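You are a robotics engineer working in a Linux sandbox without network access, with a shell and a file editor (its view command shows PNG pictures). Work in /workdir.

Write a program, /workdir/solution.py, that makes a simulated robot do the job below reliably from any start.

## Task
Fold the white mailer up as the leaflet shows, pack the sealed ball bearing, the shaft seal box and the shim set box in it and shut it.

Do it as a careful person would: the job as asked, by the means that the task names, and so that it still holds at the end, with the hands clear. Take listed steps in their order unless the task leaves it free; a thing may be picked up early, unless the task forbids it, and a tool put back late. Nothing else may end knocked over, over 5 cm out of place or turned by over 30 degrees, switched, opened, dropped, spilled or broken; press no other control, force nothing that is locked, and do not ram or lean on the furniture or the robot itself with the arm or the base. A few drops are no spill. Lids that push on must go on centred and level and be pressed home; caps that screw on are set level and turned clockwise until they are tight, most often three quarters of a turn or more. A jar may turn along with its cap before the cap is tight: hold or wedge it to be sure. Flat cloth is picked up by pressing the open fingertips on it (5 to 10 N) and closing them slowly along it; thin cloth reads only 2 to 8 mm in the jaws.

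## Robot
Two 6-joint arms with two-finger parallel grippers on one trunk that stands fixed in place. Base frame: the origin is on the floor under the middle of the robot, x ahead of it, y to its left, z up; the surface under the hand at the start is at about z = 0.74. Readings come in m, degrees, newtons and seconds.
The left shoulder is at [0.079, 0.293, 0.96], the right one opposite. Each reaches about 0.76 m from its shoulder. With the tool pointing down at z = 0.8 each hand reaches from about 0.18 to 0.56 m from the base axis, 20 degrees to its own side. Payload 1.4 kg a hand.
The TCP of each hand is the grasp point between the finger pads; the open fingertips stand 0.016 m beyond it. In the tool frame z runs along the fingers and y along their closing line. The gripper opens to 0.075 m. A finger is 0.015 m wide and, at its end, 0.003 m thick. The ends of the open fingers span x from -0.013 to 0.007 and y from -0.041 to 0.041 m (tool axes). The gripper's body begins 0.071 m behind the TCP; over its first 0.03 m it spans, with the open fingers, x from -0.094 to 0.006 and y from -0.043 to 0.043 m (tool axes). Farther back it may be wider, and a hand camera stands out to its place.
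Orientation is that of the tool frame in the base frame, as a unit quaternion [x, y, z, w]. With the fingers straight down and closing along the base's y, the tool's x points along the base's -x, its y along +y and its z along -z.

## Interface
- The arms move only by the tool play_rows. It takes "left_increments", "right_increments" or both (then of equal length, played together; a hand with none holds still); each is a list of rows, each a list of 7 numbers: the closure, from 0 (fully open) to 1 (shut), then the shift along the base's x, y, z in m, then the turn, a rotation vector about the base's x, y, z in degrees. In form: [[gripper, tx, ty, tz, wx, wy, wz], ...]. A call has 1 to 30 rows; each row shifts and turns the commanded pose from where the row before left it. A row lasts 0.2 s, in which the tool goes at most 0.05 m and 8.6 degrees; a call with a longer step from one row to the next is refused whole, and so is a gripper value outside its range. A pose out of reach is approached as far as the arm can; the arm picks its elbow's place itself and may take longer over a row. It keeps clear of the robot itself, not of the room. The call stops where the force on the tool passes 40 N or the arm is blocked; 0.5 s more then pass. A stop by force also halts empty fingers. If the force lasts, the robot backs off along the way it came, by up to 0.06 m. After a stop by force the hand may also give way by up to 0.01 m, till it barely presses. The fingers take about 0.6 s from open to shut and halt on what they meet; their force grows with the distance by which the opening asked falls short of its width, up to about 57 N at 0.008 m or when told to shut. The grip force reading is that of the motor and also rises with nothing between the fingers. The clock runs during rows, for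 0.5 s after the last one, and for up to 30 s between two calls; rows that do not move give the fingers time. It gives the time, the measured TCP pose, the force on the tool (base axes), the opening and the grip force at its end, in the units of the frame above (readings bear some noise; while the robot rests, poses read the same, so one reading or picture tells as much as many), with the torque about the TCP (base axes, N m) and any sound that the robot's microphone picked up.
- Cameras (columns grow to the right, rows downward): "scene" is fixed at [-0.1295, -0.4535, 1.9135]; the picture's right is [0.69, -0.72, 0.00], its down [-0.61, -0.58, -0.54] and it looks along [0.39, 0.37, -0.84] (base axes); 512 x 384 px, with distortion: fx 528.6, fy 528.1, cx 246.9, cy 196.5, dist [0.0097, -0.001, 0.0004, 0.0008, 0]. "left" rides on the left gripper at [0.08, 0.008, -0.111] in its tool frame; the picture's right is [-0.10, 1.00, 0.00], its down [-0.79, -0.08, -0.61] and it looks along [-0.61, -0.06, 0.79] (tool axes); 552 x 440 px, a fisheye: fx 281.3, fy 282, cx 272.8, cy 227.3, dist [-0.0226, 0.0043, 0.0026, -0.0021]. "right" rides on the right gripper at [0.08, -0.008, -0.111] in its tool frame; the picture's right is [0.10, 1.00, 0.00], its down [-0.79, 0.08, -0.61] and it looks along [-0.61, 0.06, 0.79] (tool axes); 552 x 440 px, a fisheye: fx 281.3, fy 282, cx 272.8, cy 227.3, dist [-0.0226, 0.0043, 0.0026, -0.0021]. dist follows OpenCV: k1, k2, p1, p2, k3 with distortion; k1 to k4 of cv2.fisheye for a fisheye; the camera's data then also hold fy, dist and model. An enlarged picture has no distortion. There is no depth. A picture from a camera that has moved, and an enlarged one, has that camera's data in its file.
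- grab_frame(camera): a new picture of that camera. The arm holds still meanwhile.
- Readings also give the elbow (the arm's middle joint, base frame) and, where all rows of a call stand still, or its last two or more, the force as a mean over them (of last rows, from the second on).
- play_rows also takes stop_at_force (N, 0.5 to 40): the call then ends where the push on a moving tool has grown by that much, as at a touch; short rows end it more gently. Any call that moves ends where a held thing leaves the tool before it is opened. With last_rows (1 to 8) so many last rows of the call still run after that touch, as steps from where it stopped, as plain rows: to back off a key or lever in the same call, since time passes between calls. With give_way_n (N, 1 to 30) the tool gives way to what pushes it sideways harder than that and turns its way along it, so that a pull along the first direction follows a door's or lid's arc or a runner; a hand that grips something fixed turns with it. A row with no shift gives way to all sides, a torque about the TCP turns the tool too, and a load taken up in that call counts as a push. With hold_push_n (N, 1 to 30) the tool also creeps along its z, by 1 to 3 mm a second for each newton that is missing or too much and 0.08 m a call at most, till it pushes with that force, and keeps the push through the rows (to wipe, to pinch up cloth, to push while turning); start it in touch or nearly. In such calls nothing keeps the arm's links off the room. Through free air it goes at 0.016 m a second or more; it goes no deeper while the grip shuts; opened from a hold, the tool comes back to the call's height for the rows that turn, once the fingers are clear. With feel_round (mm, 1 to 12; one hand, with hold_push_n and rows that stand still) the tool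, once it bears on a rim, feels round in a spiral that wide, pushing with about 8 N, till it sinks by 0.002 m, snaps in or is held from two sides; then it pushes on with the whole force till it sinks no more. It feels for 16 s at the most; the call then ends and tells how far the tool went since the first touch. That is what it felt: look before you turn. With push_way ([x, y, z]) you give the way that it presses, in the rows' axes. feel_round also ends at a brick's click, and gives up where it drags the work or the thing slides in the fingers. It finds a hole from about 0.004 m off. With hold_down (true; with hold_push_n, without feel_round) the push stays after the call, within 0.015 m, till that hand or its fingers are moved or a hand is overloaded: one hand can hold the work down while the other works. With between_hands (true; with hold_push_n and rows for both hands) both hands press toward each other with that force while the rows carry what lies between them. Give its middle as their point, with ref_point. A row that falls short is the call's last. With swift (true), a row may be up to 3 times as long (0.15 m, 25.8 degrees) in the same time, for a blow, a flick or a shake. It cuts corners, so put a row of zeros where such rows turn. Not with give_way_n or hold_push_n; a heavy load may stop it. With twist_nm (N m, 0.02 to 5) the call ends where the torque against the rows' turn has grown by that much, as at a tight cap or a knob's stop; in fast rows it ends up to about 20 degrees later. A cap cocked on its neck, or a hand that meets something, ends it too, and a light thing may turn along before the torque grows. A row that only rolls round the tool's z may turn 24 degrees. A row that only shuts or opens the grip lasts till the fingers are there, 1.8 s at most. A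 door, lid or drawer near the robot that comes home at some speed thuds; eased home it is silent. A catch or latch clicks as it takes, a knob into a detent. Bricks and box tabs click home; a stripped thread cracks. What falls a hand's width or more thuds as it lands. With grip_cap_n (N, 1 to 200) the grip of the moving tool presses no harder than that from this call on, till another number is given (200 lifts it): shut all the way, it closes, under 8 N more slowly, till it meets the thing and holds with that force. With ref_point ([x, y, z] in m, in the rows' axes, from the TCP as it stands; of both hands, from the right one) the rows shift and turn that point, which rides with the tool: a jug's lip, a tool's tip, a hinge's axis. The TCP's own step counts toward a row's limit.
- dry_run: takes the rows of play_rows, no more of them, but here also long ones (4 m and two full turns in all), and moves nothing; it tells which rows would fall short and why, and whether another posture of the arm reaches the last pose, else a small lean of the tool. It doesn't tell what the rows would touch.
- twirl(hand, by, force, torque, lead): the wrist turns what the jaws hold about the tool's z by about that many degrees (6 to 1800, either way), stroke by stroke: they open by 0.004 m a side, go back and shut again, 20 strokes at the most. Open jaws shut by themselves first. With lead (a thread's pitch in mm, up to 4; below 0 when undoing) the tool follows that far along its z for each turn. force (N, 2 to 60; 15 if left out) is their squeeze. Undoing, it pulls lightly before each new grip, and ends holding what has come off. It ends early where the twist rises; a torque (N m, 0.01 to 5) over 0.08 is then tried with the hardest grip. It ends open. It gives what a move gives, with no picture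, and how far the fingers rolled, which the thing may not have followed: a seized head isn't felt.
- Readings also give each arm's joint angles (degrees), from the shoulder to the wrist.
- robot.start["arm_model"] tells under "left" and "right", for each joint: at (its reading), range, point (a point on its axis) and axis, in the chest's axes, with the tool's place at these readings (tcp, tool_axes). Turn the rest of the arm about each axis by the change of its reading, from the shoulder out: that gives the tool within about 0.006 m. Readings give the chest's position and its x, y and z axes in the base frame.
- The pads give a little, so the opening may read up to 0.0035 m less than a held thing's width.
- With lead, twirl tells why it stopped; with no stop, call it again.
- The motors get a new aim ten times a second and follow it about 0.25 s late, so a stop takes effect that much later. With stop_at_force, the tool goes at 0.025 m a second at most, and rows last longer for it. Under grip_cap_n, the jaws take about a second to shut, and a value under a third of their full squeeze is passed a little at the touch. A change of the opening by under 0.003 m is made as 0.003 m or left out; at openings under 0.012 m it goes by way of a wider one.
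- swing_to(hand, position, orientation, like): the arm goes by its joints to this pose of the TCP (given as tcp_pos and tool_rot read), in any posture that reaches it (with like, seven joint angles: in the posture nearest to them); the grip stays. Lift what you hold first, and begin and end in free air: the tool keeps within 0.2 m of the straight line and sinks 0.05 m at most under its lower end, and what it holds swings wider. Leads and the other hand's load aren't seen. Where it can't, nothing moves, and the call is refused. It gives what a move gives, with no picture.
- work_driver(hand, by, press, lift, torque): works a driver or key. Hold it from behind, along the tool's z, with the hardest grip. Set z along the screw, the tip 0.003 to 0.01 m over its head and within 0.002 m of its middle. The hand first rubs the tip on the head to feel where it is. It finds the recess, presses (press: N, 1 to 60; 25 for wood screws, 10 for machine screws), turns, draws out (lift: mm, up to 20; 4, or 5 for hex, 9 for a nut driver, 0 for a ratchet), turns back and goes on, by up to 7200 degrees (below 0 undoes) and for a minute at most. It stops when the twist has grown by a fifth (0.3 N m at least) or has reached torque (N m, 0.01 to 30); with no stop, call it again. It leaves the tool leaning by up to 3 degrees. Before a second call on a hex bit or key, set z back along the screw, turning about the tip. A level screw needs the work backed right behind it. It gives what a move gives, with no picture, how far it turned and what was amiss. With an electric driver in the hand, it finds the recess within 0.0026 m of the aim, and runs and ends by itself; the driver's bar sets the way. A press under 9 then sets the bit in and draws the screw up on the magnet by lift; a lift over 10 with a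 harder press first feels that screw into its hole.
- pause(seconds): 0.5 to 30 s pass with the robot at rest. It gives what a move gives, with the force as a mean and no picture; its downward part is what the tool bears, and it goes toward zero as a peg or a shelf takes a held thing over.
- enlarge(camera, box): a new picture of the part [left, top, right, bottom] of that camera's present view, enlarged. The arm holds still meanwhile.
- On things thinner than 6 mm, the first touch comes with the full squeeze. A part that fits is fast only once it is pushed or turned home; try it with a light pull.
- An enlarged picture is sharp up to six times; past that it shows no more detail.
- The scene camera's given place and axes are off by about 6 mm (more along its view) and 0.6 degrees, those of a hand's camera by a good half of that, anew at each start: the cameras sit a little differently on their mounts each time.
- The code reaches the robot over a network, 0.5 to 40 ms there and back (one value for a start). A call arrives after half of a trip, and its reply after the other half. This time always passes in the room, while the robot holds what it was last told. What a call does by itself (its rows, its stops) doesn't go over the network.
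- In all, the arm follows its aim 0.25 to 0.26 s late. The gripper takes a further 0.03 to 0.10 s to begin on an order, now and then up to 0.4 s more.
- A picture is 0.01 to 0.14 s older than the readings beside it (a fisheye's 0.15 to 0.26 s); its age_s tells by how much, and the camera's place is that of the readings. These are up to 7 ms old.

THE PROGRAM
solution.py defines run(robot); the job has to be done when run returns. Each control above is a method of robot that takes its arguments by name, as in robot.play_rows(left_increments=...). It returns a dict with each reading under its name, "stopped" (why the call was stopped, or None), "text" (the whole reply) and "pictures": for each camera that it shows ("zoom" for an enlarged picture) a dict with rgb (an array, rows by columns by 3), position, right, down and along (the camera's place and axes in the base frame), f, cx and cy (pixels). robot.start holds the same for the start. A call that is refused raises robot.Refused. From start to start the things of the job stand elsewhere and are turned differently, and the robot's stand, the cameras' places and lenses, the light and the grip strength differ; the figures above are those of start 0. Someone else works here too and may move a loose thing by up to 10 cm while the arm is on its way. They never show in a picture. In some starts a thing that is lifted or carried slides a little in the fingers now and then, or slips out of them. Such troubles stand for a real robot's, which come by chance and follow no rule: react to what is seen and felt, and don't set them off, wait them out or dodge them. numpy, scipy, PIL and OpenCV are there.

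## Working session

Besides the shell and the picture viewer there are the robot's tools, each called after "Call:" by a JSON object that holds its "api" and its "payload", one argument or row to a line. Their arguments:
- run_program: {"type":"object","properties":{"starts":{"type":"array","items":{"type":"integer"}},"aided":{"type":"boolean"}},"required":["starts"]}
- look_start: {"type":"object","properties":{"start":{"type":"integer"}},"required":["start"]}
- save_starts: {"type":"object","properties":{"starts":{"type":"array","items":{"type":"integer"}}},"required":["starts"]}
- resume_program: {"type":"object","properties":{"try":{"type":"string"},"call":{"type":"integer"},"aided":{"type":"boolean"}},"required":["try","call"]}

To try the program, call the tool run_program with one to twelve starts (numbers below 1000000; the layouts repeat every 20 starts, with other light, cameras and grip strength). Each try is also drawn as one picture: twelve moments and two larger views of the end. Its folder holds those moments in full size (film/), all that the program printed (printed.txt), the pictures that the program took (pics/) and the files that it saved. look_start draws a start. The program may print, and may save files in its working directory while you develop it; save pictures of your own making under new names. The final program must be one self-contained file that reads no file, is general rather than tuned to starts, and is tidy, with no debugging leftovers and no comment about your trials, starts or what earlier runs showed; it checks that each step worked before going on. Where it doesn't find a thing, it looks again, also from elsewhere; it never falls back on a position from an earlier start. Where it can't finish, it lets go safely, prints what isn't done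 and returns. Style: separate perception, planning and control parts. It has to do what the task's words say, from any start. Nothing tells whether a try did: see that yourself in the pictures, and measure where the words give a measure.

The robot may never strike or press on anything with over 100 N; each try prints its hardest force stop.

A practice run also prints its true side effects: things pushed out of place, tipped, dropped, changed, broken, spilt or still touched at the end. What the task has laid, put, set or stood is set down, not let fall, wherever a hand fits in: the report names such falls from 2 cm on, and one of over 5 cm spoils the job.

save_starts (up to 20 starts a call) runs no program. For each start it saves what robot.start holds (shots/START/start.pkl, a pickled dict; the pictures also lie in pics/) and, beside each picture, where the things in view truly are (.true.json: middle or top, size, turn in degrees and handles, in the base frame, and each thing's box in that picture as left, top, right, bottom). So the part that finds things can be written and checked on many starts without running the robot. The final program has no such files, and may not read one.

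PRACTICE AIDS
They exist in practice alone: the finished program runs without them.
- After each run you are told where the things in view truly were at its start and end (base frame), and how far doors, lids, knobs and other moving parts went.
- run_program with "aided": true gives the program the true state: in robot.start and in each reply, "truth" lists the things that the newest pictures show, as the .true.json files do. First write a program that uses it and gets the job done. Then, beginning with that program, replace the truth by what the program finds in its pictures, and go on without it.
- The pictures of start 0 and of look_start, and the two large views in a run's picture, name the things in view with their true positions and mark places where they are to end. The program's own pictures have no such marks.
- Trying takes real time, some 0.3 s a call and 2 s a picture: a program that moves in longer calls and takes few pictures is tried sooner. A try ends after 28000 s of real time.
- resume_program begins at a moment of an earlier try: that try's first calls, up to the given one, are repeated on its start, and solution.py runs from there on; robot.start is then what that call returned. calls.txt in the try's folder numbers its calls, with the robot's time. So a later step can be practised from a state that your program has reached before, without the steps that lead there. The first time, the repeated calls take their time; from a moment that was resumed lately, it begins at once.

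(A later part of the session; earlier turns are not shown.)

```bash
cd /workdir && ls -la . src tmp ck runs | head -120
```

```text
.:
total 104
drwxr-xr-x 10 agent agent  4096 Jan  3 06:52 .
drwxr-xr-x 22 root  root   4096 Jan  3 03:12 ..
drwxr-xr-x  2 agent agent  4096 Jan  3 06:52 __pycache__
drwxr-xr-x  2 agent agent  4096 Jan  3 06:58 ck
-rw-r--r--  1 agent agent 11081 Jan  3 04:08 dev.py
-rw-r--r--  1 agent agent  1290 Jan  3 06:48 exp.py
-rw-r--r--  1 agent agent  6994 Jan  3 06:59 lab.py
-rw-r--r--  1 agent agent  4761 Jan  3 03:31 model.py
drwxr-xr-x  2 agent agent  4096 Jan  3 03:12 pics
drwxr-xr-x 22 agent agent  4096 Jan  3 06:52 runs
drwxr-xr-x 22 agent agent  4096 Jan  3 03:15 shots
-rw-r--r--  1 agent agent  1036 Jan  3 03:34 show.py
-rw-r--r--  1 agent agent 13185 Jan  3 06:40 sim.py
-rw-r--r--  1 agent agent    61 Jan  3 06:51 solution.py
drwxr-xr-x  2 agent agent  4096 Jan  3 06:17 src
drwxr-xr-x  3 agent agent  4096 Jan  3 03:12 start0
drwxr-xr-x  2 agent agent  4096 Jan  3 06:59 tmp

ck:
total 168
drwxr-xr-x  2 agent agent 4096 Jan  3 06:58 .
drwxr-xr-x 10 agent agent 4096 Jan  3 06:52 ..
-rw-r--r--  1 agent agent 7932 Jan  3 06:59 11_123.4_176.pkl
-rw-r--r--  1 agent agent 7999 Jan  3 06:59 11_163.5_87.pkl
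-rw-r--r--  1 agent agent 5828 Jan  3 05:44 11_20.8_1756.pkl
-rw-r--r--  1 agent agent 8019 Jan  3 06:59 11_209.4_212.pkl
-rw-r--r--  1 agent agent 8017 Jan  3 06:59 11_251.6_247.pkl
-rw-r--r--  1 agent agent 7763 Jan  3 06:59 11_29.7_135.pkl
-rw-r--r--  1 agent agent 8005 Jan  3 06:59 11_297.7_125.pkl
-rw-r--r--  1 agent agent 4690 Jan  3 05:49 11_38.7_1738.pkl
-rw-r--r--  1 agent agent 5916 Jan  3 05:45 11_63.4_3869.pkl
-rw-r--r--  1 agent agent 7945 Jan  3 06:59 11_70.0_202.pkl
-rw-r--r--  1 agent agent 5867 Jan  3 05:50 11_79.2_4821.pkl
-rw-r--r--  1 agent agent 7841 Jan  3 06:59 11_85.0_66.pkl
-rw-r--r--  1 agent agent 6062 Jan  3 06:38 sim_back.pkl
-rw-r--r--  1 agent agent 6069 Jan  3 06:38 sim_drag.pkl
-rw-r--r--  1 agent agent 6209 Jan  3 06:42 sim_earsL.pkl
-rw-r--r--  1 agent agent 6198 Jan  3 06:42 sim_earsR.pkl
-rw-r--r--  1 agent agent 6084 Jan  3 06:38 sim_front.pkl
-rw-r--r--  1 agent agent 6214 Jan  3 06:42 sim_liftL.pkl
-rw-r--r--  1 agent agent 6230 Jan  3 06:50 sim_rollL.pkl
-rw-r--r--  1 agent agent 6054 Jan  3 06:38 sim_wing.pkl

runs:
total 88
drwxr-xr-x 22 agent agent 4096 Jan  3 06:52 .
drwxr-xr-x 10 agent agent 4096 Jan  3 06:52 ..
drwxr-xr-x  4 agent agent 4096 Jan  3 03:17 002_start7
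drwxr-xr-x  4 agent agent 4096 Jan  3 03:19 003_start11
drwxr-xr-x  4 agent agent 4096 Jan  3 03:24 004_start5
drwxr-xr-x  4 agent agent 4096 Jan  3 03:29 005_start11
drwxr-xr-x  4 agent agent 4096 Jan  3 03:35 006_start11
drwxr-xr-x  4 agent agent 4096 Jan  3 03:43 007_start11
drwxr-xr-x  4 agent agent 4096 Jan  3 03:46 008_start11
drwxr-xr-x  4 agent agent 4096 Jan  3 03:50 009_start11
drwxr-xr-x  4 agent agent 4096 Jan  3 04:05 010_start11
drwxr-xr-x  4 agent agent 4096 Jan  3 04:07 011_start11
drwxr-xr-x  4 agent agent 4096 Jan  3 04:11 012_start11
drwxr-xr-x  4 agent agent 4096 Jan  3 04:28 013_start11
drwxr-xr-x  4 agent agent 4096 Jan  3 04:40 014_start11
drwxr-xr-x  4 agent agent 4096 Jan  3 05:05 015_start11
drwxr-xr-x  4 agent agent 4096 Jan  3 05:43 016_start11
drwxr-xr-x  4 agent agent 4096 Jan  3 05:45 017_start11
drwxr-xr-x  4 agent agent 4096 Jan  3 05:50 018_start11
drwxr-xr-x  3 agent agent 4096 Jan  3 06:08 019_start11
drwxr-xr-x  4 agent agent 4096 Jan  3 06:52 020_start11
drwxr-xr-x  4 agent agent 4096 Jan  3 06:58 021_start11

src:
total 44
drwxr-xr-x  2 agent agent  4096 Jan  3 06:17 .
drwxr-xr-x 10 agent agent  4096 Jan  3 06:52 ..
-rw-r--r--  1 agent agent  8113 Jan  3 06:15 a_geometry.py
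-rw-r--r--  1 agent agent 11227 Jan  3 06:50 c_plan.py
-rw-r--r--  1 agent agent  8154 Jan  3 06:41 d_arms.py
-rw-r--r--  1 agent agent  4720 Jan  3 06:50 e_job.py

tmp:
total 104904
drwxr-xr-x  2 agent agent     4096 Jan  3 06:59 .
drwxr-xr-x 10 agent agent     4096 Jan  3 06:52 ..
-rw-r--r--  1 agent agent   254203 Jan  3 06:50 a.png
-rw-r--r--  1 agent agent    42067 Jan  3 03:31 cal.pkl
-rw-r--r--  1 agent agent      768 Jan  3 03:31 cal1.py
-rw-r--r--  1 agent agent     2193 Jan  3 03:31 cal2.py
-rw-r--r--  1 agent agent     2723 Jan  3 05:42 creep_solution.py
-rw-r--r--  1 agent agent     1115 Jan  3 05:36 feas.py
-rw-r--r--  1 agent agent     2976 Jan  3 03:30 fitgeo.py
-rw-r--r--  1 agent agent     1121 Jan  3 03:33 fr.py
-rw-r--r--  1 agent agent     1183 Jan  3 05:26 hand.py
-rw-r--r--  1 agent agent      670 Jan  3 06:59 id1.py
-rw-r--r--  1 agent agent      612 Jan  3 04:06 kp.py
-rw-r--r--  1 agent agent 92427347 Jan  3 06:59 log.pkl
-rw-r--r--  1 agent agent    11604 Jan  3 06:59 log.txt
-rw-r--r--  1 agent agent  8280128 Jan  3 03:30 rect.npy
-rw-r--r--  1 agent agent  1307664 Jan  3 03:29 rect.png
-rw-r--r--  1 agent agent      438 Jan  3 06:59 replay.py
-rw-r--r--  1 agent agent  2484898 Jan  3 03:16 scenes0.png
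-rw-r--r--  1 agent agent  2532051 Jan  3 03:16 scenes1.png
-rw-r--r--  1 agent agent      998 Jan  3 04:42 survey.py
-rw-r--r--  1 agent agent      896 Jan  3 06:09 t1.py
-rw-r--r--  1 agent agent      779 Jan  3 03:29 v1.py
```

```bash
cd /workdir && cat src/a_geometry.py src/c_plan.py
```

```text
"""Folds the white mailer, packs the three parts in it and shuts it.

The file has four parts: geometry, perception, planning and control.
Poses are 4 x 4 matrices in metres. Places on the mailer are in millimetres in its own frame:
the origin is under the middle of its floor, u runs toward the lid, v to the left and z up.
"""
import re
from collections import namedtuple

import cv2
import numpy as np
from scipy.ndimage import map_coordinates
from scipy.optimize import least_squares
from scipy.spatial.transform import Rotation

# ======================================================================================
# Geometry
# ======================================================================================

HANDS = ("left", "right")
OTHER = {"left": "right", "right": "left"}
SIGN = {"left": 1, "right": -1}
MM = 1e-3


def unit(v):
    v = np.asarray(v, float)
    return v / np.linalg.norm(v)


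def exp_rot(vector):
    return cv2.Rodrigues(np.asarray(vector, float).reshape(3))[0]


def log_rot(rot):
    return Rotation.from_matrix(rot).as_rotvec()


def rot_x(degrees):
    return exp_rot([np.radians(degrees), 0, 0])


def rot_y(degrees):
    return exp_rot([0, np.radians(degrees), 0])


def rot_z(degrees):
    return exp_rot([0, 0, np.radians(degrees)])


def sind(degrees):
    return np.sin(np.radians(degrees))


def cosd(degrees):
    return np.cos(np.radians(degrees))


def pose(rot=np.eye(3), place=(0, 0, 0)):
    out = np.eye(4)
    out[:3, :3], out[:3, 3] = rot, place
    return out


def inverse(p):
    return pose(p[:3, :3].T, -p[:3, :3].T @ p[:3, 3])


def apply(p, points):
    return np.asarray(points, float) @ p[:3, :3].T + p[:3, 3]


def blend(a, b, t):
    rot = exp_rot(t * log_rot(b[:3, :3] @ a[:3, :3].T)) @ a[:3, :3]
    return pose(rot, a[:3, 3] * (1 - t) + b[:3, 3] * t)


def apart(a, b):
    """The distance (m) and the angle (degrees) between two poses."""
    return np.linalg.norm(b[:3, 3] - a[:3, 3]), np.degrees(np.linalg.norm(log_rot(b[:3, :3] @ a[:3, :3].T)))


def nearest_rotation(matrix):
    u, _, vt = np.linalg.svd(matrix)
    return u @ vt


def heading(p):
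    return np.degrees(np.arctan2(p[1, 0], p[0, 0]))


def spaced(start, end, step):
    """Evenly spaced values after start, up to and with end."""
    return np.linspace(start, end, max(1, int(np.ceil(abs(end - start) / step))) + 1)[1:]


# ---- The arms

JOINTS = [0, 1, 3, 4, 5, 6]
STIFFNESS = np.array([75, 75, 75, 10, 10, 10.0])
DEAD_BAND = np.radians([0.35, 1.4, 0.9, 0.8, 1.0, 0.6])
SAG = np.radians([0, 0.03, 0.08, 1.0, 1.0, 0.8])
STRAIGHT_ELBOW = np.radians(25)


class Chain:
    """The kinematics of one arm."""

    def __init__(self, model, chest):
        self.home = np.radians(np.array(model["at"])[JOINTS])
        self.limits = np.radians(np.array(model["range"])[JOINTS])
        self.limits[2, 0] = max(self.limits[2, 0], STRAIGHT_ELBOW)
        self.points = np.array(model["point"])[JOINTS] + chest
        self.axes = np.array([unit(model["axis"][j]) for j in JOINTS])
        self.tool = pose(nearest_rotation(np.array(model["tool_axes"]).T), np.array(model["tcp"]) + chest)

    def links(self, q):
        """The tool's pose, and a point on each joint's axis with that axis."""
        rot, shift = np.eye(3), np.zeros(3)
        points, axes = np.empty((6, 3)), np.empty((6, 3))
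        for j in range(6):
            points[j], axes[j] = rot @ self.points[j] + shift, rot @ self.axes[j]
            rot = rot @ exp_rot(self.axes[j] * (q[j] - self.home[j]))
            shift = points[j] - rot @ self.points[j]
        return pose(rot, shift) @ self.tool, points, axes

    def forward(self, q):
        return self.links(q)[0]

    def jacobian(self, q):
        tool, points, axes = self.links(q)
        return tool, np.vstack([np.cross(axes, tool[:3, 3] - points).T, axes.T])

    def solve(self, goal, q):
        """The joint angles near q that come closest to the goal, and how far they miss it."""
        weight = np.array([1, 1, 1, 0.2, 0.2, 0.2])
        low, high = self.limits[:, 0] + 0.04, self.limits[:, 1] - 0.04
        for _ in range(40):
            tool, jac = self.jacobian(q)
            miss = np.r_[goal[:3, 3] - tool[:3, 3], log_rot(goal[:3, :3] @ tool[:3, :3].T)] * weight
            if np.linalg.norm(miss) < 3e-5:
                break
            jac = jac * weight[:, None]
            step = np.linalg.solve(jac.T @ jac + 1e-5 * np.eye(6), jac.T @ miss)
            held = ((q <= low) & (step < 0)) | ((q >= high) & (step > 0))
            if held.any():
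                jac = jac * ~held
                step = np.linalg.solve(jac.T @ jac + 1e-5 * np.eye(6), jac.T @ miss)
            q = np.clip(q + step * min(1, 0.4 / max(1e-9, abs(step).max())), low, high)
        return q, np.linalg.norm(miss)

    def sag(self, q):
        """How far the arm's weight bends each joint beyond its reading."""
        tool, points, axes = self.links(q)
        centres = np.array([points[0], (points[1] + points[2]) / 2, (points[2] + points[3]) / 2,
                            points[3], points[4], apply(tool, [-0.04, 0, -0.1])])
        masses = np.array([0, 1.5, 1.0, 0.45, 0.4, 0.7])
        outer = np.cumsum(masses[::-1])[::-1]
        lever = np.cumsum((centres * masses[:, None])[::-1], 0)[::-1] - outer[:, None] * points
        return SAG * 9.81 * (lever[:, 0] * axes[:, 1] - lever[:, 1] * axes[:, 0])


def read_pose(reply, hand):
    return pose(Rotation.from_quat(reply[hand + "_tool_rot"]).as_matrix(), reply[hand + "_tcp_pos"])


def read_joints(reply, hand):
    return np.radians(np.array(reply[hand + "_joint angles"])[JOINTS])


# ---- The mailer: its panels as they lie in the flat blank (mm)

CARD = 2.6
Panel = namedtuple("Panel", "parent hinge axis outline")


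def mirrored(outline):
    return [(u, -v) for u, v in outline][::-1]


def make_panels():
    ear = [(64.6, 94.8), (122, 94.8), (120.1, 127.5), (106, 152.3), (69, 152.3), (64.6, 148.2)]
    wing = [(127.2, 86.8), (237.4, 86.8), (218.3, 140.7), (176.6, 140.7), (161.8, 132), (150.8, 124.2),
            (139.6, 114.2), (132.6, 105.2), (128.4, 96.2)]
    front = [(-61.5, 95), (-124.2, 95), (-124.2, 11.5), (-119, 10.2), (-115, 6.4), (-113.3, 0.5)]
    tuck = [(300.6, 60.6), (298.8, 69.2), (293.8, 76.6), (286.6, 81.2), (278.4, 82.7), (244, 82.7)]
    panels = {
        "floor": Panel(None, None, None, [(-61.5, -98.3), (61.5, -98.3), (61.5, 98.3), (-61.5, 98.3)]),
        "front wall": Panel("floor", (-61.5, 0), (0, 1), front + mirrored(front)),
        "back wall": Panel("floor", (61.5, 0), (0, -1), [(61.5, -95), (124.8, -95), (124.8, 95), (61.5, 95)]),
        "lid": Panel("back wall", (124.8, 0), (0, -1), [(124.8, -87.3), (244, -87.3), (244, 87.3), (124.8, 87.3)]),
        "tuck": Panel("lid", (244, 0), (0, -1), tuck + mirrored(tuck)),
    }
    for side, sign in SIGN.items():
        for name, parent, hinge, outline in (
                ("front ear", "front wall", 94.8, [(-u, v) for u, v in ear][::-1]),
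                ("back ear", "back wall", 94.8, ear),
                ("outer wall", "floor", 98.3,
                 [(-61.5, 98.3), (61.5, 98.3), (62.8, 104.5), (62.8, 161.4), (-62.8, 161.4), (-62.8, 104.5)]),
                ("wall top", side + " outer wall", 161.4, [(-58.6, 161.4), (58.6, 161.4), (58.5, 168), (-58.5, 168)]),
                ("inner wall", side + " wall top", 168, [(-58.5, 168), (58.5, 168), (55.8, 228.9), (-55.8, 228.9)]),
                ("lid wing", "lid", 86.8, wing)):
            panels[side + " " + name] = Panel(parent, (0, sign * hinge), (sign, 0),
                                              outline if sign > 0 else mirrored(outline))
    return panels


PANELS = make_panels()


def panel_pose(name, angles):
    """Takes points of the flat blank to where a panel carries them at these fold angles."""
    panel = PANELS[name]
    if panel.parent is None:
        return np.eye(4)
    rot = exp_rot(np.radians(angles.get(name, 0)) * np.array([*panel.axis, 0.0]))
    hinge = np.array([*panel.hinge, CARD / 2]) * MM
    return panel_pose(panel.parent, angles) @ pose(rot, hinge - rot @ hinge)


# ======================================================================================
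# Planning
# ======================================================================================

OPEN = 75.0
DOWN = np.diag([-1.0, 1.0, -1.0])
MIRROR = np.diag([1.0, -1.0, 1.0, 1.0])
TIP = (1, 0, 16)
CORNER = (7, 0, 16)
U, V, Z = np.eye(3)
SQUEEZE = 5.0

# One leg of a path: the pose, jaw opening (mm) and load (N, N m) to end with (None: as they are),
# the longest step (mm), the least number of rows, and whether to go by the joints.
Way = namedtuple("Way", "pose gap load step rows free", defaults=(None, None, None, 25, 1, False))
NO_LOAD = np.zeros(6)


def tool(yaw=0, out=0, lean=0):
    """The right hand pointing down, turned by yaw, with its wrist out to its side and leaning toward the robot."""
    return rot_y(-lean) @ rot_x(out) @ rot_z(yaw) @ DOWN


def spot(panel, angles, u, v, z=CARD / 2):
    """Where a point of the flat blank is at these fold angles (mm)."""
    return apply(panel_pose(panel, angles), np.array([u, v, z]) * MM) / MM


def crease_moment(length, angle):
    """What it takes to bend a crease of that length (mm) by an angle from its rest, in N m."""
    return 1.2 * length * MM * np.clip(angle / 20, -1, 1)


def ramp(x, *pairs):
    return np.interp(x, *zip(*pairs))


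def behind(rot, gap, inward):
    """The lower corner of the face of the open finger that pushes along inward."""
    return 7, -np.sign(rot[:, 1] @ inward) * gap / 2, 16


class Station:
    """Paths on the mailer. They are written for the right hand and mirrored for the left."""

    def __init__(self, frame, hand):
        self.frame = frame
        self.flip = MIRROR if hand == "left" else np.eye(4)

    def pose(self, rot, place, point=TIP, carrier=np.eye(4)):
        """The pose that has a point of the tool at a place, perhaps on a panel that carries it."""
        local = pose(rot, (np.array(place, float) - rot @ np.array(point, float)) * MM)
        return self.frame @ self.flip @ carrier @ local @ self.flip

    def way(self, rot, place, point=TIP, carrier=np.eye(4), push=None, at=None, twist=(0, 0, 0), **options):
        """A leg to that pose. The tool pushes (N) at its point, or at another place, and twists (N m)."""
        goal = self.pose(rot, place, point, carrier)
        if push is not None:
            frame = self.frame @ self.flip
            force = frame[:3, :3] @ np.array(push, float)
            where = apply(carrier, np.array(place) * MM) if at is None else np.array(at) * MM
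            torque = frame[:3, :3] @ np.array(twist, float) * np.linalg.det(self.flip)
            options["load"] = np.r_[force, np.cross(apply(frame, where) - goal[:3, 3], force) + torque]
        return Way(goal, **options)

    # ---- Holding the card down

    def hold(self, u, v, rot, force):
        """The way above a place, and the ways to press on it."""
        place = np.array([u, v, CARD])
        return (self.way(rot, place + 12 * Z, CORNER, gap=0),
                [self.way(rot, place, CORNER, step=5), self.way(rot, place, CORNER, push=-force * Z, rows=3)])

    # ---- Prying a flat panel up by the friction of a fingertip on its edge, then swinging it from behind

    def pry(self, rot, gap, edge, inward, crease, top):
        """The way beside the edge, the ways to bear on it, the ways up along edge(angle), and the ways off."""
        point, flat = behind(rot, gap, inward), edge(0) * [1, 1, 0]
        bear = [self.way(rot, flat - 8 * inward - 3 * Z, point, step=4),
                self.way(rot, flat + 8 * inward - 2 * Z, point, rows=2),
                self.way(rot, flat + 10 * inward + Z, point, rows=5),
                self.way(rot, flat, point, rows=4, push=SQUEEZE * inward)]
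        rise = []
        for angle in spaced(0, top, top / 10):
            across = unit(edge(angle + 1) - edge(angle))
            lift = crease_moment(crease, angle) * np.radians(1) / (np.linalg.norm(edge(angle + 1) - edge(angle)) * MM)
            rise.append(self.way(rot, edge(angle), point, push=lift * across + SQUEEZE * (across[2] * inward - across @ inward * Z)))
        off = [self.way(rot, edge(0.55 * top), point, push=2 * inward, rows=3),
               self.way(rot, edge(0.55 * top) - 14 * inward, point, load=NO_LOAD, rows=2)]
        return self.way(rot, flat - 8 * inward + 8 * Z, point, gap=gap), bear, rise, off

    def swing(self, rot, gap, hinge, inward, width, angle, effort=0, **options):
        """A finger behind a panel: the edge lies on the finger's face, from upright on its tip lies on the panel."""
        along, across = sind(angle) * Z - cosd(angle) * inward, cosd(angle) * Z + sind(angle) * inward
        place = np.array([*hinge, CARD / 2]) + width * along - CARD / 2 * across
        place += ramp(angle, (75, 10), (95, 0)) * unit(0.17 * inward - Z) - ramp(angle, (75, 0), (95, 13)) * along
        push = effort / (width * MM) * across + ramp(angle, (40, 2), (75, 0)) * inward
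        return self.way(rot, place, behind(rot, gap, inward), gap=gap, **({"push": push} if effort else {}), **options)

    def wing_lift(self):
        rot, hinge, width = tool(0, 10, 20), (190, -86.8), 53.9

        def edge(angle):
            return spot("right lid wing", {"right lid wing": angle}, 190, -86.8 - width, 0)

        def way(angle, effort=0, more=0, **options):
            return self.swing(rot, 56, hinge, V, width + more, angle, effort * crease_moment(110, angle), **options)

        under = [way(13, more=9, step=6), way(17, step=6)]
        away = [way(75, load=NO_LOAD, rows=2), way(45, step=15), way(35, more=25)]
        return self.pry(rot, 56, edge, V, 110, 42), under, [way(a, 1) for a in spaced(17, 105, 7.5)], away

    def front_lift(self):
        hinge, width = (-61.5, -70), 62.7

        def edge(angle):
            return spot("front wall", {"front wall": angle}, -61.5 - width, -70, 0)

        def way(angle, effort=0, more=0, **options):
            rot, gap = tool(90, ramp(angle, (15, 8), (100, 35)), 10), ramp(angle, (50, 56), (110, 36))
            return self.swing(rot, gap, hinge, U, width + more, angle, effort * crease_moment(190, angle), **options)

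        under = [way(12, more=9, step=6), way(15, step=6)]
        away = [way(a, (a - 75) / 80) for a in spaced(152, 80, 9)] + [way(70, load=NO_LOAD, rows=2), way(70, more=30)]
        return self.pry(tool(90, 8, 10), 56, edge, U, 190, 40), under, [way(a, 1) for a in spaced(15, 152, 6.6)], away

    # ---- The back wall, carried by the lid's wing with the lid folding back

    def on_wing(self, back, lid, wing, depth=17, effort=0, **options):
        wall, top = effort * crease_moment(190, back), effort * crease_moment(175, lid)
        carrier = panel_pose("right lid wing", {"back wall": back, "lid": lid, "right lid wing": wing})
        return self.way(rot_z(4) @ tool(0, 90), [170, -86.8 - depth, CARD / 2], carrier=carrier,
                        push=(cosd(back) * Z - sind(back) * U) * (wall - top) / 0.063, twist=-top * V,
                        at=[61.5 + 63 * cosd(back), -60, 63 * sind(back)], **options)

    def back_fold(self, wing):
        def lid(back):
            return ramp(back, (40, 0), (75, -32), (152, -108))

        reach = [self.on_wing(0, 0, wing + 8, 85, gap=24), self.on_wing(0, 0, wing + 3, 58), self.on_wing(0, 0, wing, step=8)]
        over = [self.on_wing(b, lid(b), ramp(b, (0, wing), (45, 35)), effort=1, step=15) for b in spaced(0, 152, 5)]
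        back = [self.on_wing(152 - 66 * t, -108 + 52 * t, 35, effort=1 - t, step=15) for t in spaced(0, 1, 0.1)]
        away = [Way(load=NO_LOAD, rows=2), Way(gap=34, rows=3), self.on_wing(86, -56, 35, 85, step=15)]
        return reach, over, back, away

    # ---- An ear pinched and twisted, far enough to spring back to a right angle

    def ear_twist(self, wall, wall_angle, start):
        """A front ear is met turned, to spare the wrist's range; a back ear tilted, to pass the lid's wing."""
        sign, ear = -1 if wall == "front" else 1, f"right {wall} ear"
        lean, first, tilt = (0, max(start, 18), 0) if wall == "front" else (35, start, 20)
        rot = np.array([[0, 0, -sign], [-sign, 0, 0], [0, 1, 0]]) @ rot_y(-lean)

        def way(angle, back=0, effort=0, askew=0, **options):
            raised = wall_angle + tilt * (1 - askew) * ramp(angle, (start, 0.4), (50, 0))
            carrier = panel_pose(ear, {wall + " wall": raised, ear: angle})
            return self.way(rot_x(askew * (start - first)) @ rot_y(-askew * tilt) @ rot,
                            [sign * (61.5 + 42), -94.8 - 34, CARD / 2 - askew * tilt / 8], (1, 0, 16 + back), carrier,
                            push=0 * Z, twist=-sign * effort * crease_moment(57, angle) * Z, **options)

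        return ([way(start, 38, askew=1, gap=26), way(start, askew=1, step=10)],
                way(first, gap=0, rows=4), [way(a, effort=1) for a in spaced(first, 152, 6.4)],
                [way(a, effort=(a - 86) / 66) for a in spaced(152, 86, 6.4)] + [Way(gap=24, rows=2), way(86, 45, step=15)])

    # ---- A side wall rolled in: one finger turns the inner wall over, the other comes to back the outer wall

    def side_roll(self):
        def shape(turn):
            outer = ramp(turn, (0, 0), (75, 30), (190, 90))
            return {"right outer wall": outer, "right wall top": (turn - outer) / 2, "right inner wall": (turn - outer) / 2}

        def edge(turn):
            return spot("right inner wall", shape(turn), 0, -228.9, 0)

        def way(turn, effort=1, **options):
            angles = shape(turn)
            tip = spot("right inner wall", angles, -8, -168 - 39, 0)
            if turn < 65:
                tip = edge(turn) - 8 * U + 22 * (cosd(65) * V - sind(65) * Z)
            span = (tip - [0, -99, 25])[1:]
            out = ramp(turn, (170, 45), (190, np.degrees(np.arctan2(span[1], span[0]))))
            gap = ramp(turn, (60, 0), (130, 64), (165, 64), (190, np.linalg.norm(span)))
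            levers = [(tip - spot("right wall top", angles, 0, -164.7))[1:], (tip - [0, -98.3, CARD / 2])[1:]]
            moments = [crease_moment(117, angles["right wall top"]), crease_moment(123, angles["right outer wall"])]
            alone = np.linalg.lstsq([(z * MM, -v * MM) for v, z in levers], moments, rcond=0.15)[0]
            share = ramp(turn, (185, 0), (205, 1))
            push = (1 - share) * alone + share * np.array([4, 3 * cosd(turn)])
            return self.way(tool(0, out, 8), tip, (1, gap / 2, 16), gap=gap, push=effort * np.r_[0, push], **options)

        low = tool(0, 45, 8)
        under = [self.way(low, [-8, -250, 24], gap=0), self.way(low, [-8, -236, 9], step=8), self.way(low, [-8, -219, 9], step=8)]
        return self.pry(tool(0, 10, 8), 56, edge, V, 180, 75), under, [way(t) for t in spaced(20, 270, 7)]


def slide(hand, frames, u, v, rot, force):
    """The ways of a fingertip that presses on the blank and takes it through these frames."""
    ways = [Station(frame, hand).hold(u, v, rot, force)[1][1]._replace(rows=1) for frame in frames]
    for before, way in zip(ways, ways[1:]):
        way.load[:3] += 0.55 * force * unit(way.pose[:3, 3] - before.pose[:3, 3] + 1e-6 * Z)
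    return ways[1:] + [ways[-1]._replace(rows=3)]
```

```bash
cd /workdir && cat src/d_arms.py src/e_job.py
```

```text
# ======================================================================================
# Control
# ======================================================================================


class Trouble(Exception):
    """A step that did not work and cannot be mended."""


class Arm:
    """What one arm is asked to do, and the corrections that make it do so."""

    def __init__(self, hand, start):
        self.hand = hand
        self.chain = Chain(start["arm_model"][hand], np.array(start["chest position"]))
        self.offset = np.zeros(6)
        self.gap = OPEN
        self.lost = False
        self.restart(start)

    def restart(self, reply):
        """Takes up the arm where it stands."""
        self.q = read_joints(reply, self.hand)
        self.command = read_pose(reply, self.hand)
        self.side = np.zeros(6)
        self.trim = np.zeros(6)
        self.load = NO_LOAD
        self.trail = []

    def true_pose(self, q):
        return self.chain.forward(q + self.offset + self.chain.sag(q))

    def joints_for(self, goal, near):
        error = self.offset + self.chain.sag(near)
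        q, miss = self.chain.solve(goal, near + error)
        return q - error, miss

    def step_to(self, q, load):
        """The commands that bring the joints to q against their friction, with a load on the tool."""
        self.side = np.clip(self.side + (q - self.q) / np.radians(0.15), -1, 1)
        self.q, self.load = q, load
        torque = self.chain.jacobian(q)[1].T @ load
        aim = q + DEAD_BAND * self.side + self.trim + torque / STIFFNESS
        goal = self.chain.forward(np.clip(aim, self.chain.limits[:, 0] + 0.01, self.chain.limits[:, 1] - 0.01))
        distance, angle = apart(self.command, goal)
        count = int(max(distance / 0.048, angle / 8.4)) + 1
        start, rows = self.command, []
        for i in range(count):
            aim = blend(start, goal, (i + 1) / count)
            turn = np.degrees(log_rot(aim[:3, :3] @ self.command[:3, :3].T))
            rows.append([1 - self.gap / OPEN, *(aim[:3, 3] - self.command[:3, 3]), *turn])
            self.command = aim
            self.trail.append((aim, q, load, self.gap))
        return rows

    def rows_for(self, ways):
        rows = []
        for way in ways:
            start, q, gap, load, trim = self.true_pose(self.q), self.q, self.gap, self.load, self.trim
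            goal = start if way.pose is None else way.pose
            new_gap = gap if way.gap is None else way.gap
            new_load = load if way.load is None else way.load
            distance, angle = apart(start, goal)
            count = int(np.ceil(max(distance / (way.step * MM), angle / 6.5, way.rows, 1) - 0.05))
            if way.free:
                end = self.joints_for(goal, self.seed_for(goal))[0]
                count = max(count, int(np.ceil(abs(end - q).max() / np.radians(6.5))))
            for i in range(1, count + 1):
                t = i / count
                self.gap = gap + (new_gap - gap) * t
                if way.load is NO_LOAD:
                    self.trim = trim * (1 - t)
                if way.free:
                    joints = q + (end - q) * t
                elif way.pose is None:
                    joints = q
                else:
                    joints = self.joints_for(blend(start, goal, t), self.q)[0]
                rows += self.step_to(joints, load + (new_load - load) * t)
        return rows

    def seed_for(self, goal):
        """The posture from which the goal is reached best."""
        seeds = [np.r_[self.chain.home[:5], roll] for roll in np.radians([-80, 0, 80])]
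        return min((self.chain.solve(goal, seed) for seed in seeds), key=lambda found: round(found[1], 4))[0]


class Arms:
    """Moves both arms along paths of true poses."""

    def __init__(self, robot):
        self.robot = robot
        self.reply = robot.start
        self.heard = ""
        self.arm = {hand: Arm(hand, robot.start) for hand in HANDS}

    def where(self, hand):
        return self.arm[hand].true_pose(read_joints(self.reply, hand))

    def aim(self, hand):
        return self.arm[hand].true_pose(self.arm[hand].q)

    def opening(self, hand):
        return self.reply[hand + "_gripper_width"] / MM

    def move(self, paths, **options):
        """Plays a list of ways for each hand, both at once."""
        return self.play({hand: self.arm[hand].rows_for(ways) for hand, ways in paths.items()}, **options)

    def play(self, rows, **options):
        count = max(len(part) for part in rows.values())
        trails = {hand: self.arm[hand].trail[-len(part):] for hand, part in rows.items()}
        for hand, part in rows.items():
            self.arm[hand].trail = []
            part += [[part[-1][0], 0, 0, 0, 0, 0, 0]] * (count - len(part))
        for first in range(0, count, 30):
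            chunk = {hand + "_increments": [[float(x) for x in row] for row in part[first:first + 30]]
                     for hand, part in rows.items()}
            self.reply = self.robot.play_rows(**chunk, **options)
            self.heard += str(self.reply.get("sound") or "")
            short = re.search(r"out of reach.*?row (\d+)", self.reply["text"])
            if not short and not self.reply["stopped"]:
                continue
            for hand, trail in trails.items():
                arm = self.arm[hand]
                arm.lost = True
                if short:
                    arm.command, arm.q, arm.load, arm.gap = trail[min(first + int(short[1]), len(trail)) - 1]
                else:
                    arm.restart(self.reply)
            return False
        return True

    def follow(self, hand, ways, chunk=3, hold=0):
        """Plays a path against creases in short calls, and holds its end for some seconds.

        The planned load is scaled up while the hand lags and down while it leads; far behind, the path waits."""
        effort, ahead = 1.0, None
        parts = [ways[i:i + chunk] for i in range(0, len(ways), chunk)]
        for part in parts + [[ways[-1]._replace(rows=7)]] * round(hold / 2):
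            step = part[-1].pose[:3, 3] - (part[-2].pose if part[1:] else self.aim(hand))[:3, 3]
            ahead = unit(step) if np.linalg.norm(step) > 0.5 * MM else ahead
            for _ in range(4):
                if not self.move({hand: [way._replace(load=way.load * effort) for way in part]}):
                    return False
                lag = (self.aim(hand) - self.where(hand))[:3, 3] @ ahead / MM
                effort = np.clip(effort + 0.02 * lag, 0.5, 2.2)
                part = [part[-1]._replace(rows=2)]
                if lag < 9:
                    break
            else:
                return False
        return True

    def resume(self, hand):
        """Makes the command of a free hand known again after a call was cut short."""
        arm = self.arm[hand]
        if not arm.lost:
            return
        standing = self.reply
        self.reply = self.robot.swing_to(hand=hand, position=standing[hand + "_tcp_pos"],
                                         orientation=standing[hand + "_tool_rot"], like=standing[hand + "_joint angles"])
        arm.restart(standing)
        arm.lost = False

    def settle(self, *hands, within=1.0):
        """Trims the joints of free hands till they stand where they are meant to."""
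        for _ in range(3):
            rows = {}
            for hand in hands:
                arm = self.arm[hand]
                if apart(self.where(hand), self.aim(hand))[0] < within * MM:
                    continue
                miss = arm.q - read_joints(self.reply, hand)
                off = abs(miss) >= np.radians(0.12)
                pulling = np.sign(miss) * arm.side > 0.99
                arm.trim = arm.trim + np.where(off, miss * np.where(pulling, 0.9, 0.3), 0)
                arm.side = np.where(off, np.sign(miss), arm.side)
                rows[hand] = arm.step_to(arm.q, arm.load) + arm.step_to(arm.q, arm.load)
            if not rows:
                return
            self.play(rows)

    def wait(self, seconds):
        self.reply = self.robot.pause(seconds=seconds)


PARK = {hand: Station(np.eye(4), hand).pose(tool(30, 10), [330, -240, 960]) for hand in HANDS}
SLANT = tool(90, 30)
SET_TIME = 6


class Job:
    """The steps of the job."""

    def __init__(self, arms, eyes):
        self.arms = arms
        self.eyes = eyes

    def station(self, hand):
        return Station(self.eyes.frame, hand)

    def route(self, hand, way, height=105):
        """The ways up from where the hand is, across above that height (mm) and down to a pose."""
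        level = self.eyes.frame[2, 3] + height * MM
        up, over = self.arms.aim(hand).copy(), way.pose.copy()
        for p in (up, over):
            p[2, 3] += max(0, level - apply(p, np.array(TIP) * MM)[2])
        return [Way(up, load=NO_LOAD), Way(over, gap=way.gap, free=True, step=40), way]

    def go(self, ways, height=105):
        """Brings free hands to the ends of these ways."""
        self.arms.move({hand: self.route(hand, way, height) for hand, way in ways.items()})
        self.arms.settle(*ways)

    def park(self, *hands):
        self.arms.move({hand: self.route(hand, Way(PARK[hand])) for hand in hands})
        for hand in hands:
            self.arms.resume(hand)

    def hold(self, hand, u, v, rot=SLANT, force=18, other=None, height=105):
        """Presses the card down with one hand, while the other goes to its own start."""
        above, press = self.station(hand).hold(u, v, rot, force)
        self.go({hand: above, **({OTHER[hand]: other} if other else {})}, height)
        self.arms.move({hand: press})

    def let_go(self, *hands):
        lifted = {hand: pose(place=[0, 0, 0.015]) @ self.arms.aim(hand) for hand in hands}
        self.arms.move({hand: [Way(load=NO_LOAD, rows=3), Way(lifted[hand], step=8)] for hand in hands})

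    def lift_panel(self, hand, plan, holder, hold=0):
        (beside, bear, rise, off), under, over, away = plan
        self.hold(OTHER[hand], *holder, other=beside, height=60)
        self.arms.move({hand: bear})
        self.arms.move({hand: rise})
        self.arms.move({hand: off + under})
        self.arms.follow(hand, over, hold=hold)
        self.arms.move({hand: away})

    def raise_wing(self):
        self.lift_panel("right", self.station("right").wing_lift(), (185, -60, tool(90, 38, 10), 15))
        self.let_go("left")

    def fold_back_wall(self):
        hand = "right"
        reach, over, back, away = self.station(hand).back_fold(self.eyes.angles["right lid wing"])
        self.hold("left", -18, -45, tool(90, 30, 10), other=reach[0], height=60)
        self.arms.move({hand: reach[1:]})
        self.arms.settle(hand)
        self.arms.move({hand: [Way(gap=0, rows=3)]})
        self.arms.follow(hand, over, hold=SET_TIME)
        self.arms.move({hand: back})
        self.arms.move({hand: away})
        self.let_go("left")

    def drag(self, goal, u=-10, v=140):
        """Slides the blank to a pose under a fingertip of each hand."""
        start, rot = self.eyes.frame, tool(-20, 0, 0)
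        holds = {hand: self.station(hand).hold(u, -v, rot, 5) for hand in HANDS}
        self.go({hand: holds[hand][0] for hand in HANDS})
        self.arms.move({hand: holds[hand][1] for hand in HANDS})
        distance, angle = apart(start, goal)
        shares = spaced(0, 1, 1 / max(3, distance / 0.012, angle / 3))
        self.arms.move({hand: slide(hand, [blend(start, goal, t) for t in (0, *shares)], u, -v, rot, 5) for hand in HANDS})
        self.let_go(*HANDS)

    def fold_front_wall(self):
        self.lift_panel("right", self.station("right").front_lift(), (20, -50, tool(90, 36), 23), SET_TIME)
        self.let_go("left")

    def fold_ears(self, hand):
        self.hold(OTHER[hand], 0, -195, tool(-10), 10)
        for wall in ("front", "back"):
            angles = self.eyes.angles
            reach, pinch, over, away = self.station(hand).ear_twist(wall, angles[wall + " wall"], angles[f"{hand} {wall} ear"])
            self.go({hand: reach[0]}, 85)
            self.arms.move({hand: reach[1:]})
            self.arms.move({hand: [pinch]})
            self.arms.follow(hand, over, 8, 2)
            self.arms.move({hand: away})
        self.let_go(OTHER[hand])

    def roll_side(self, hand):
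        (beside, bear, rise, off), under, roll = self.station(hand).side_roll()
        self.hold(OTHER[hand], 0, -45, SLANT, 20, beside)
        self.arms.move({hand: bear})
        self.arms.move({hand: rise})
        self.arms.move({hand: off + under})
        self.arms.follow(hand, roll)
        self.arms.move({hand: [Way(gap=0, rows=4)]})
        up = pose(place=[0, 0, 0.07]) @ self.arms.aim(hand)
        self.arms.move({hand: [Way(load=NO_LOAD), Way(gap=30, rows=4), Way(up)]})
        self.let_go(OTHER[hand])
```

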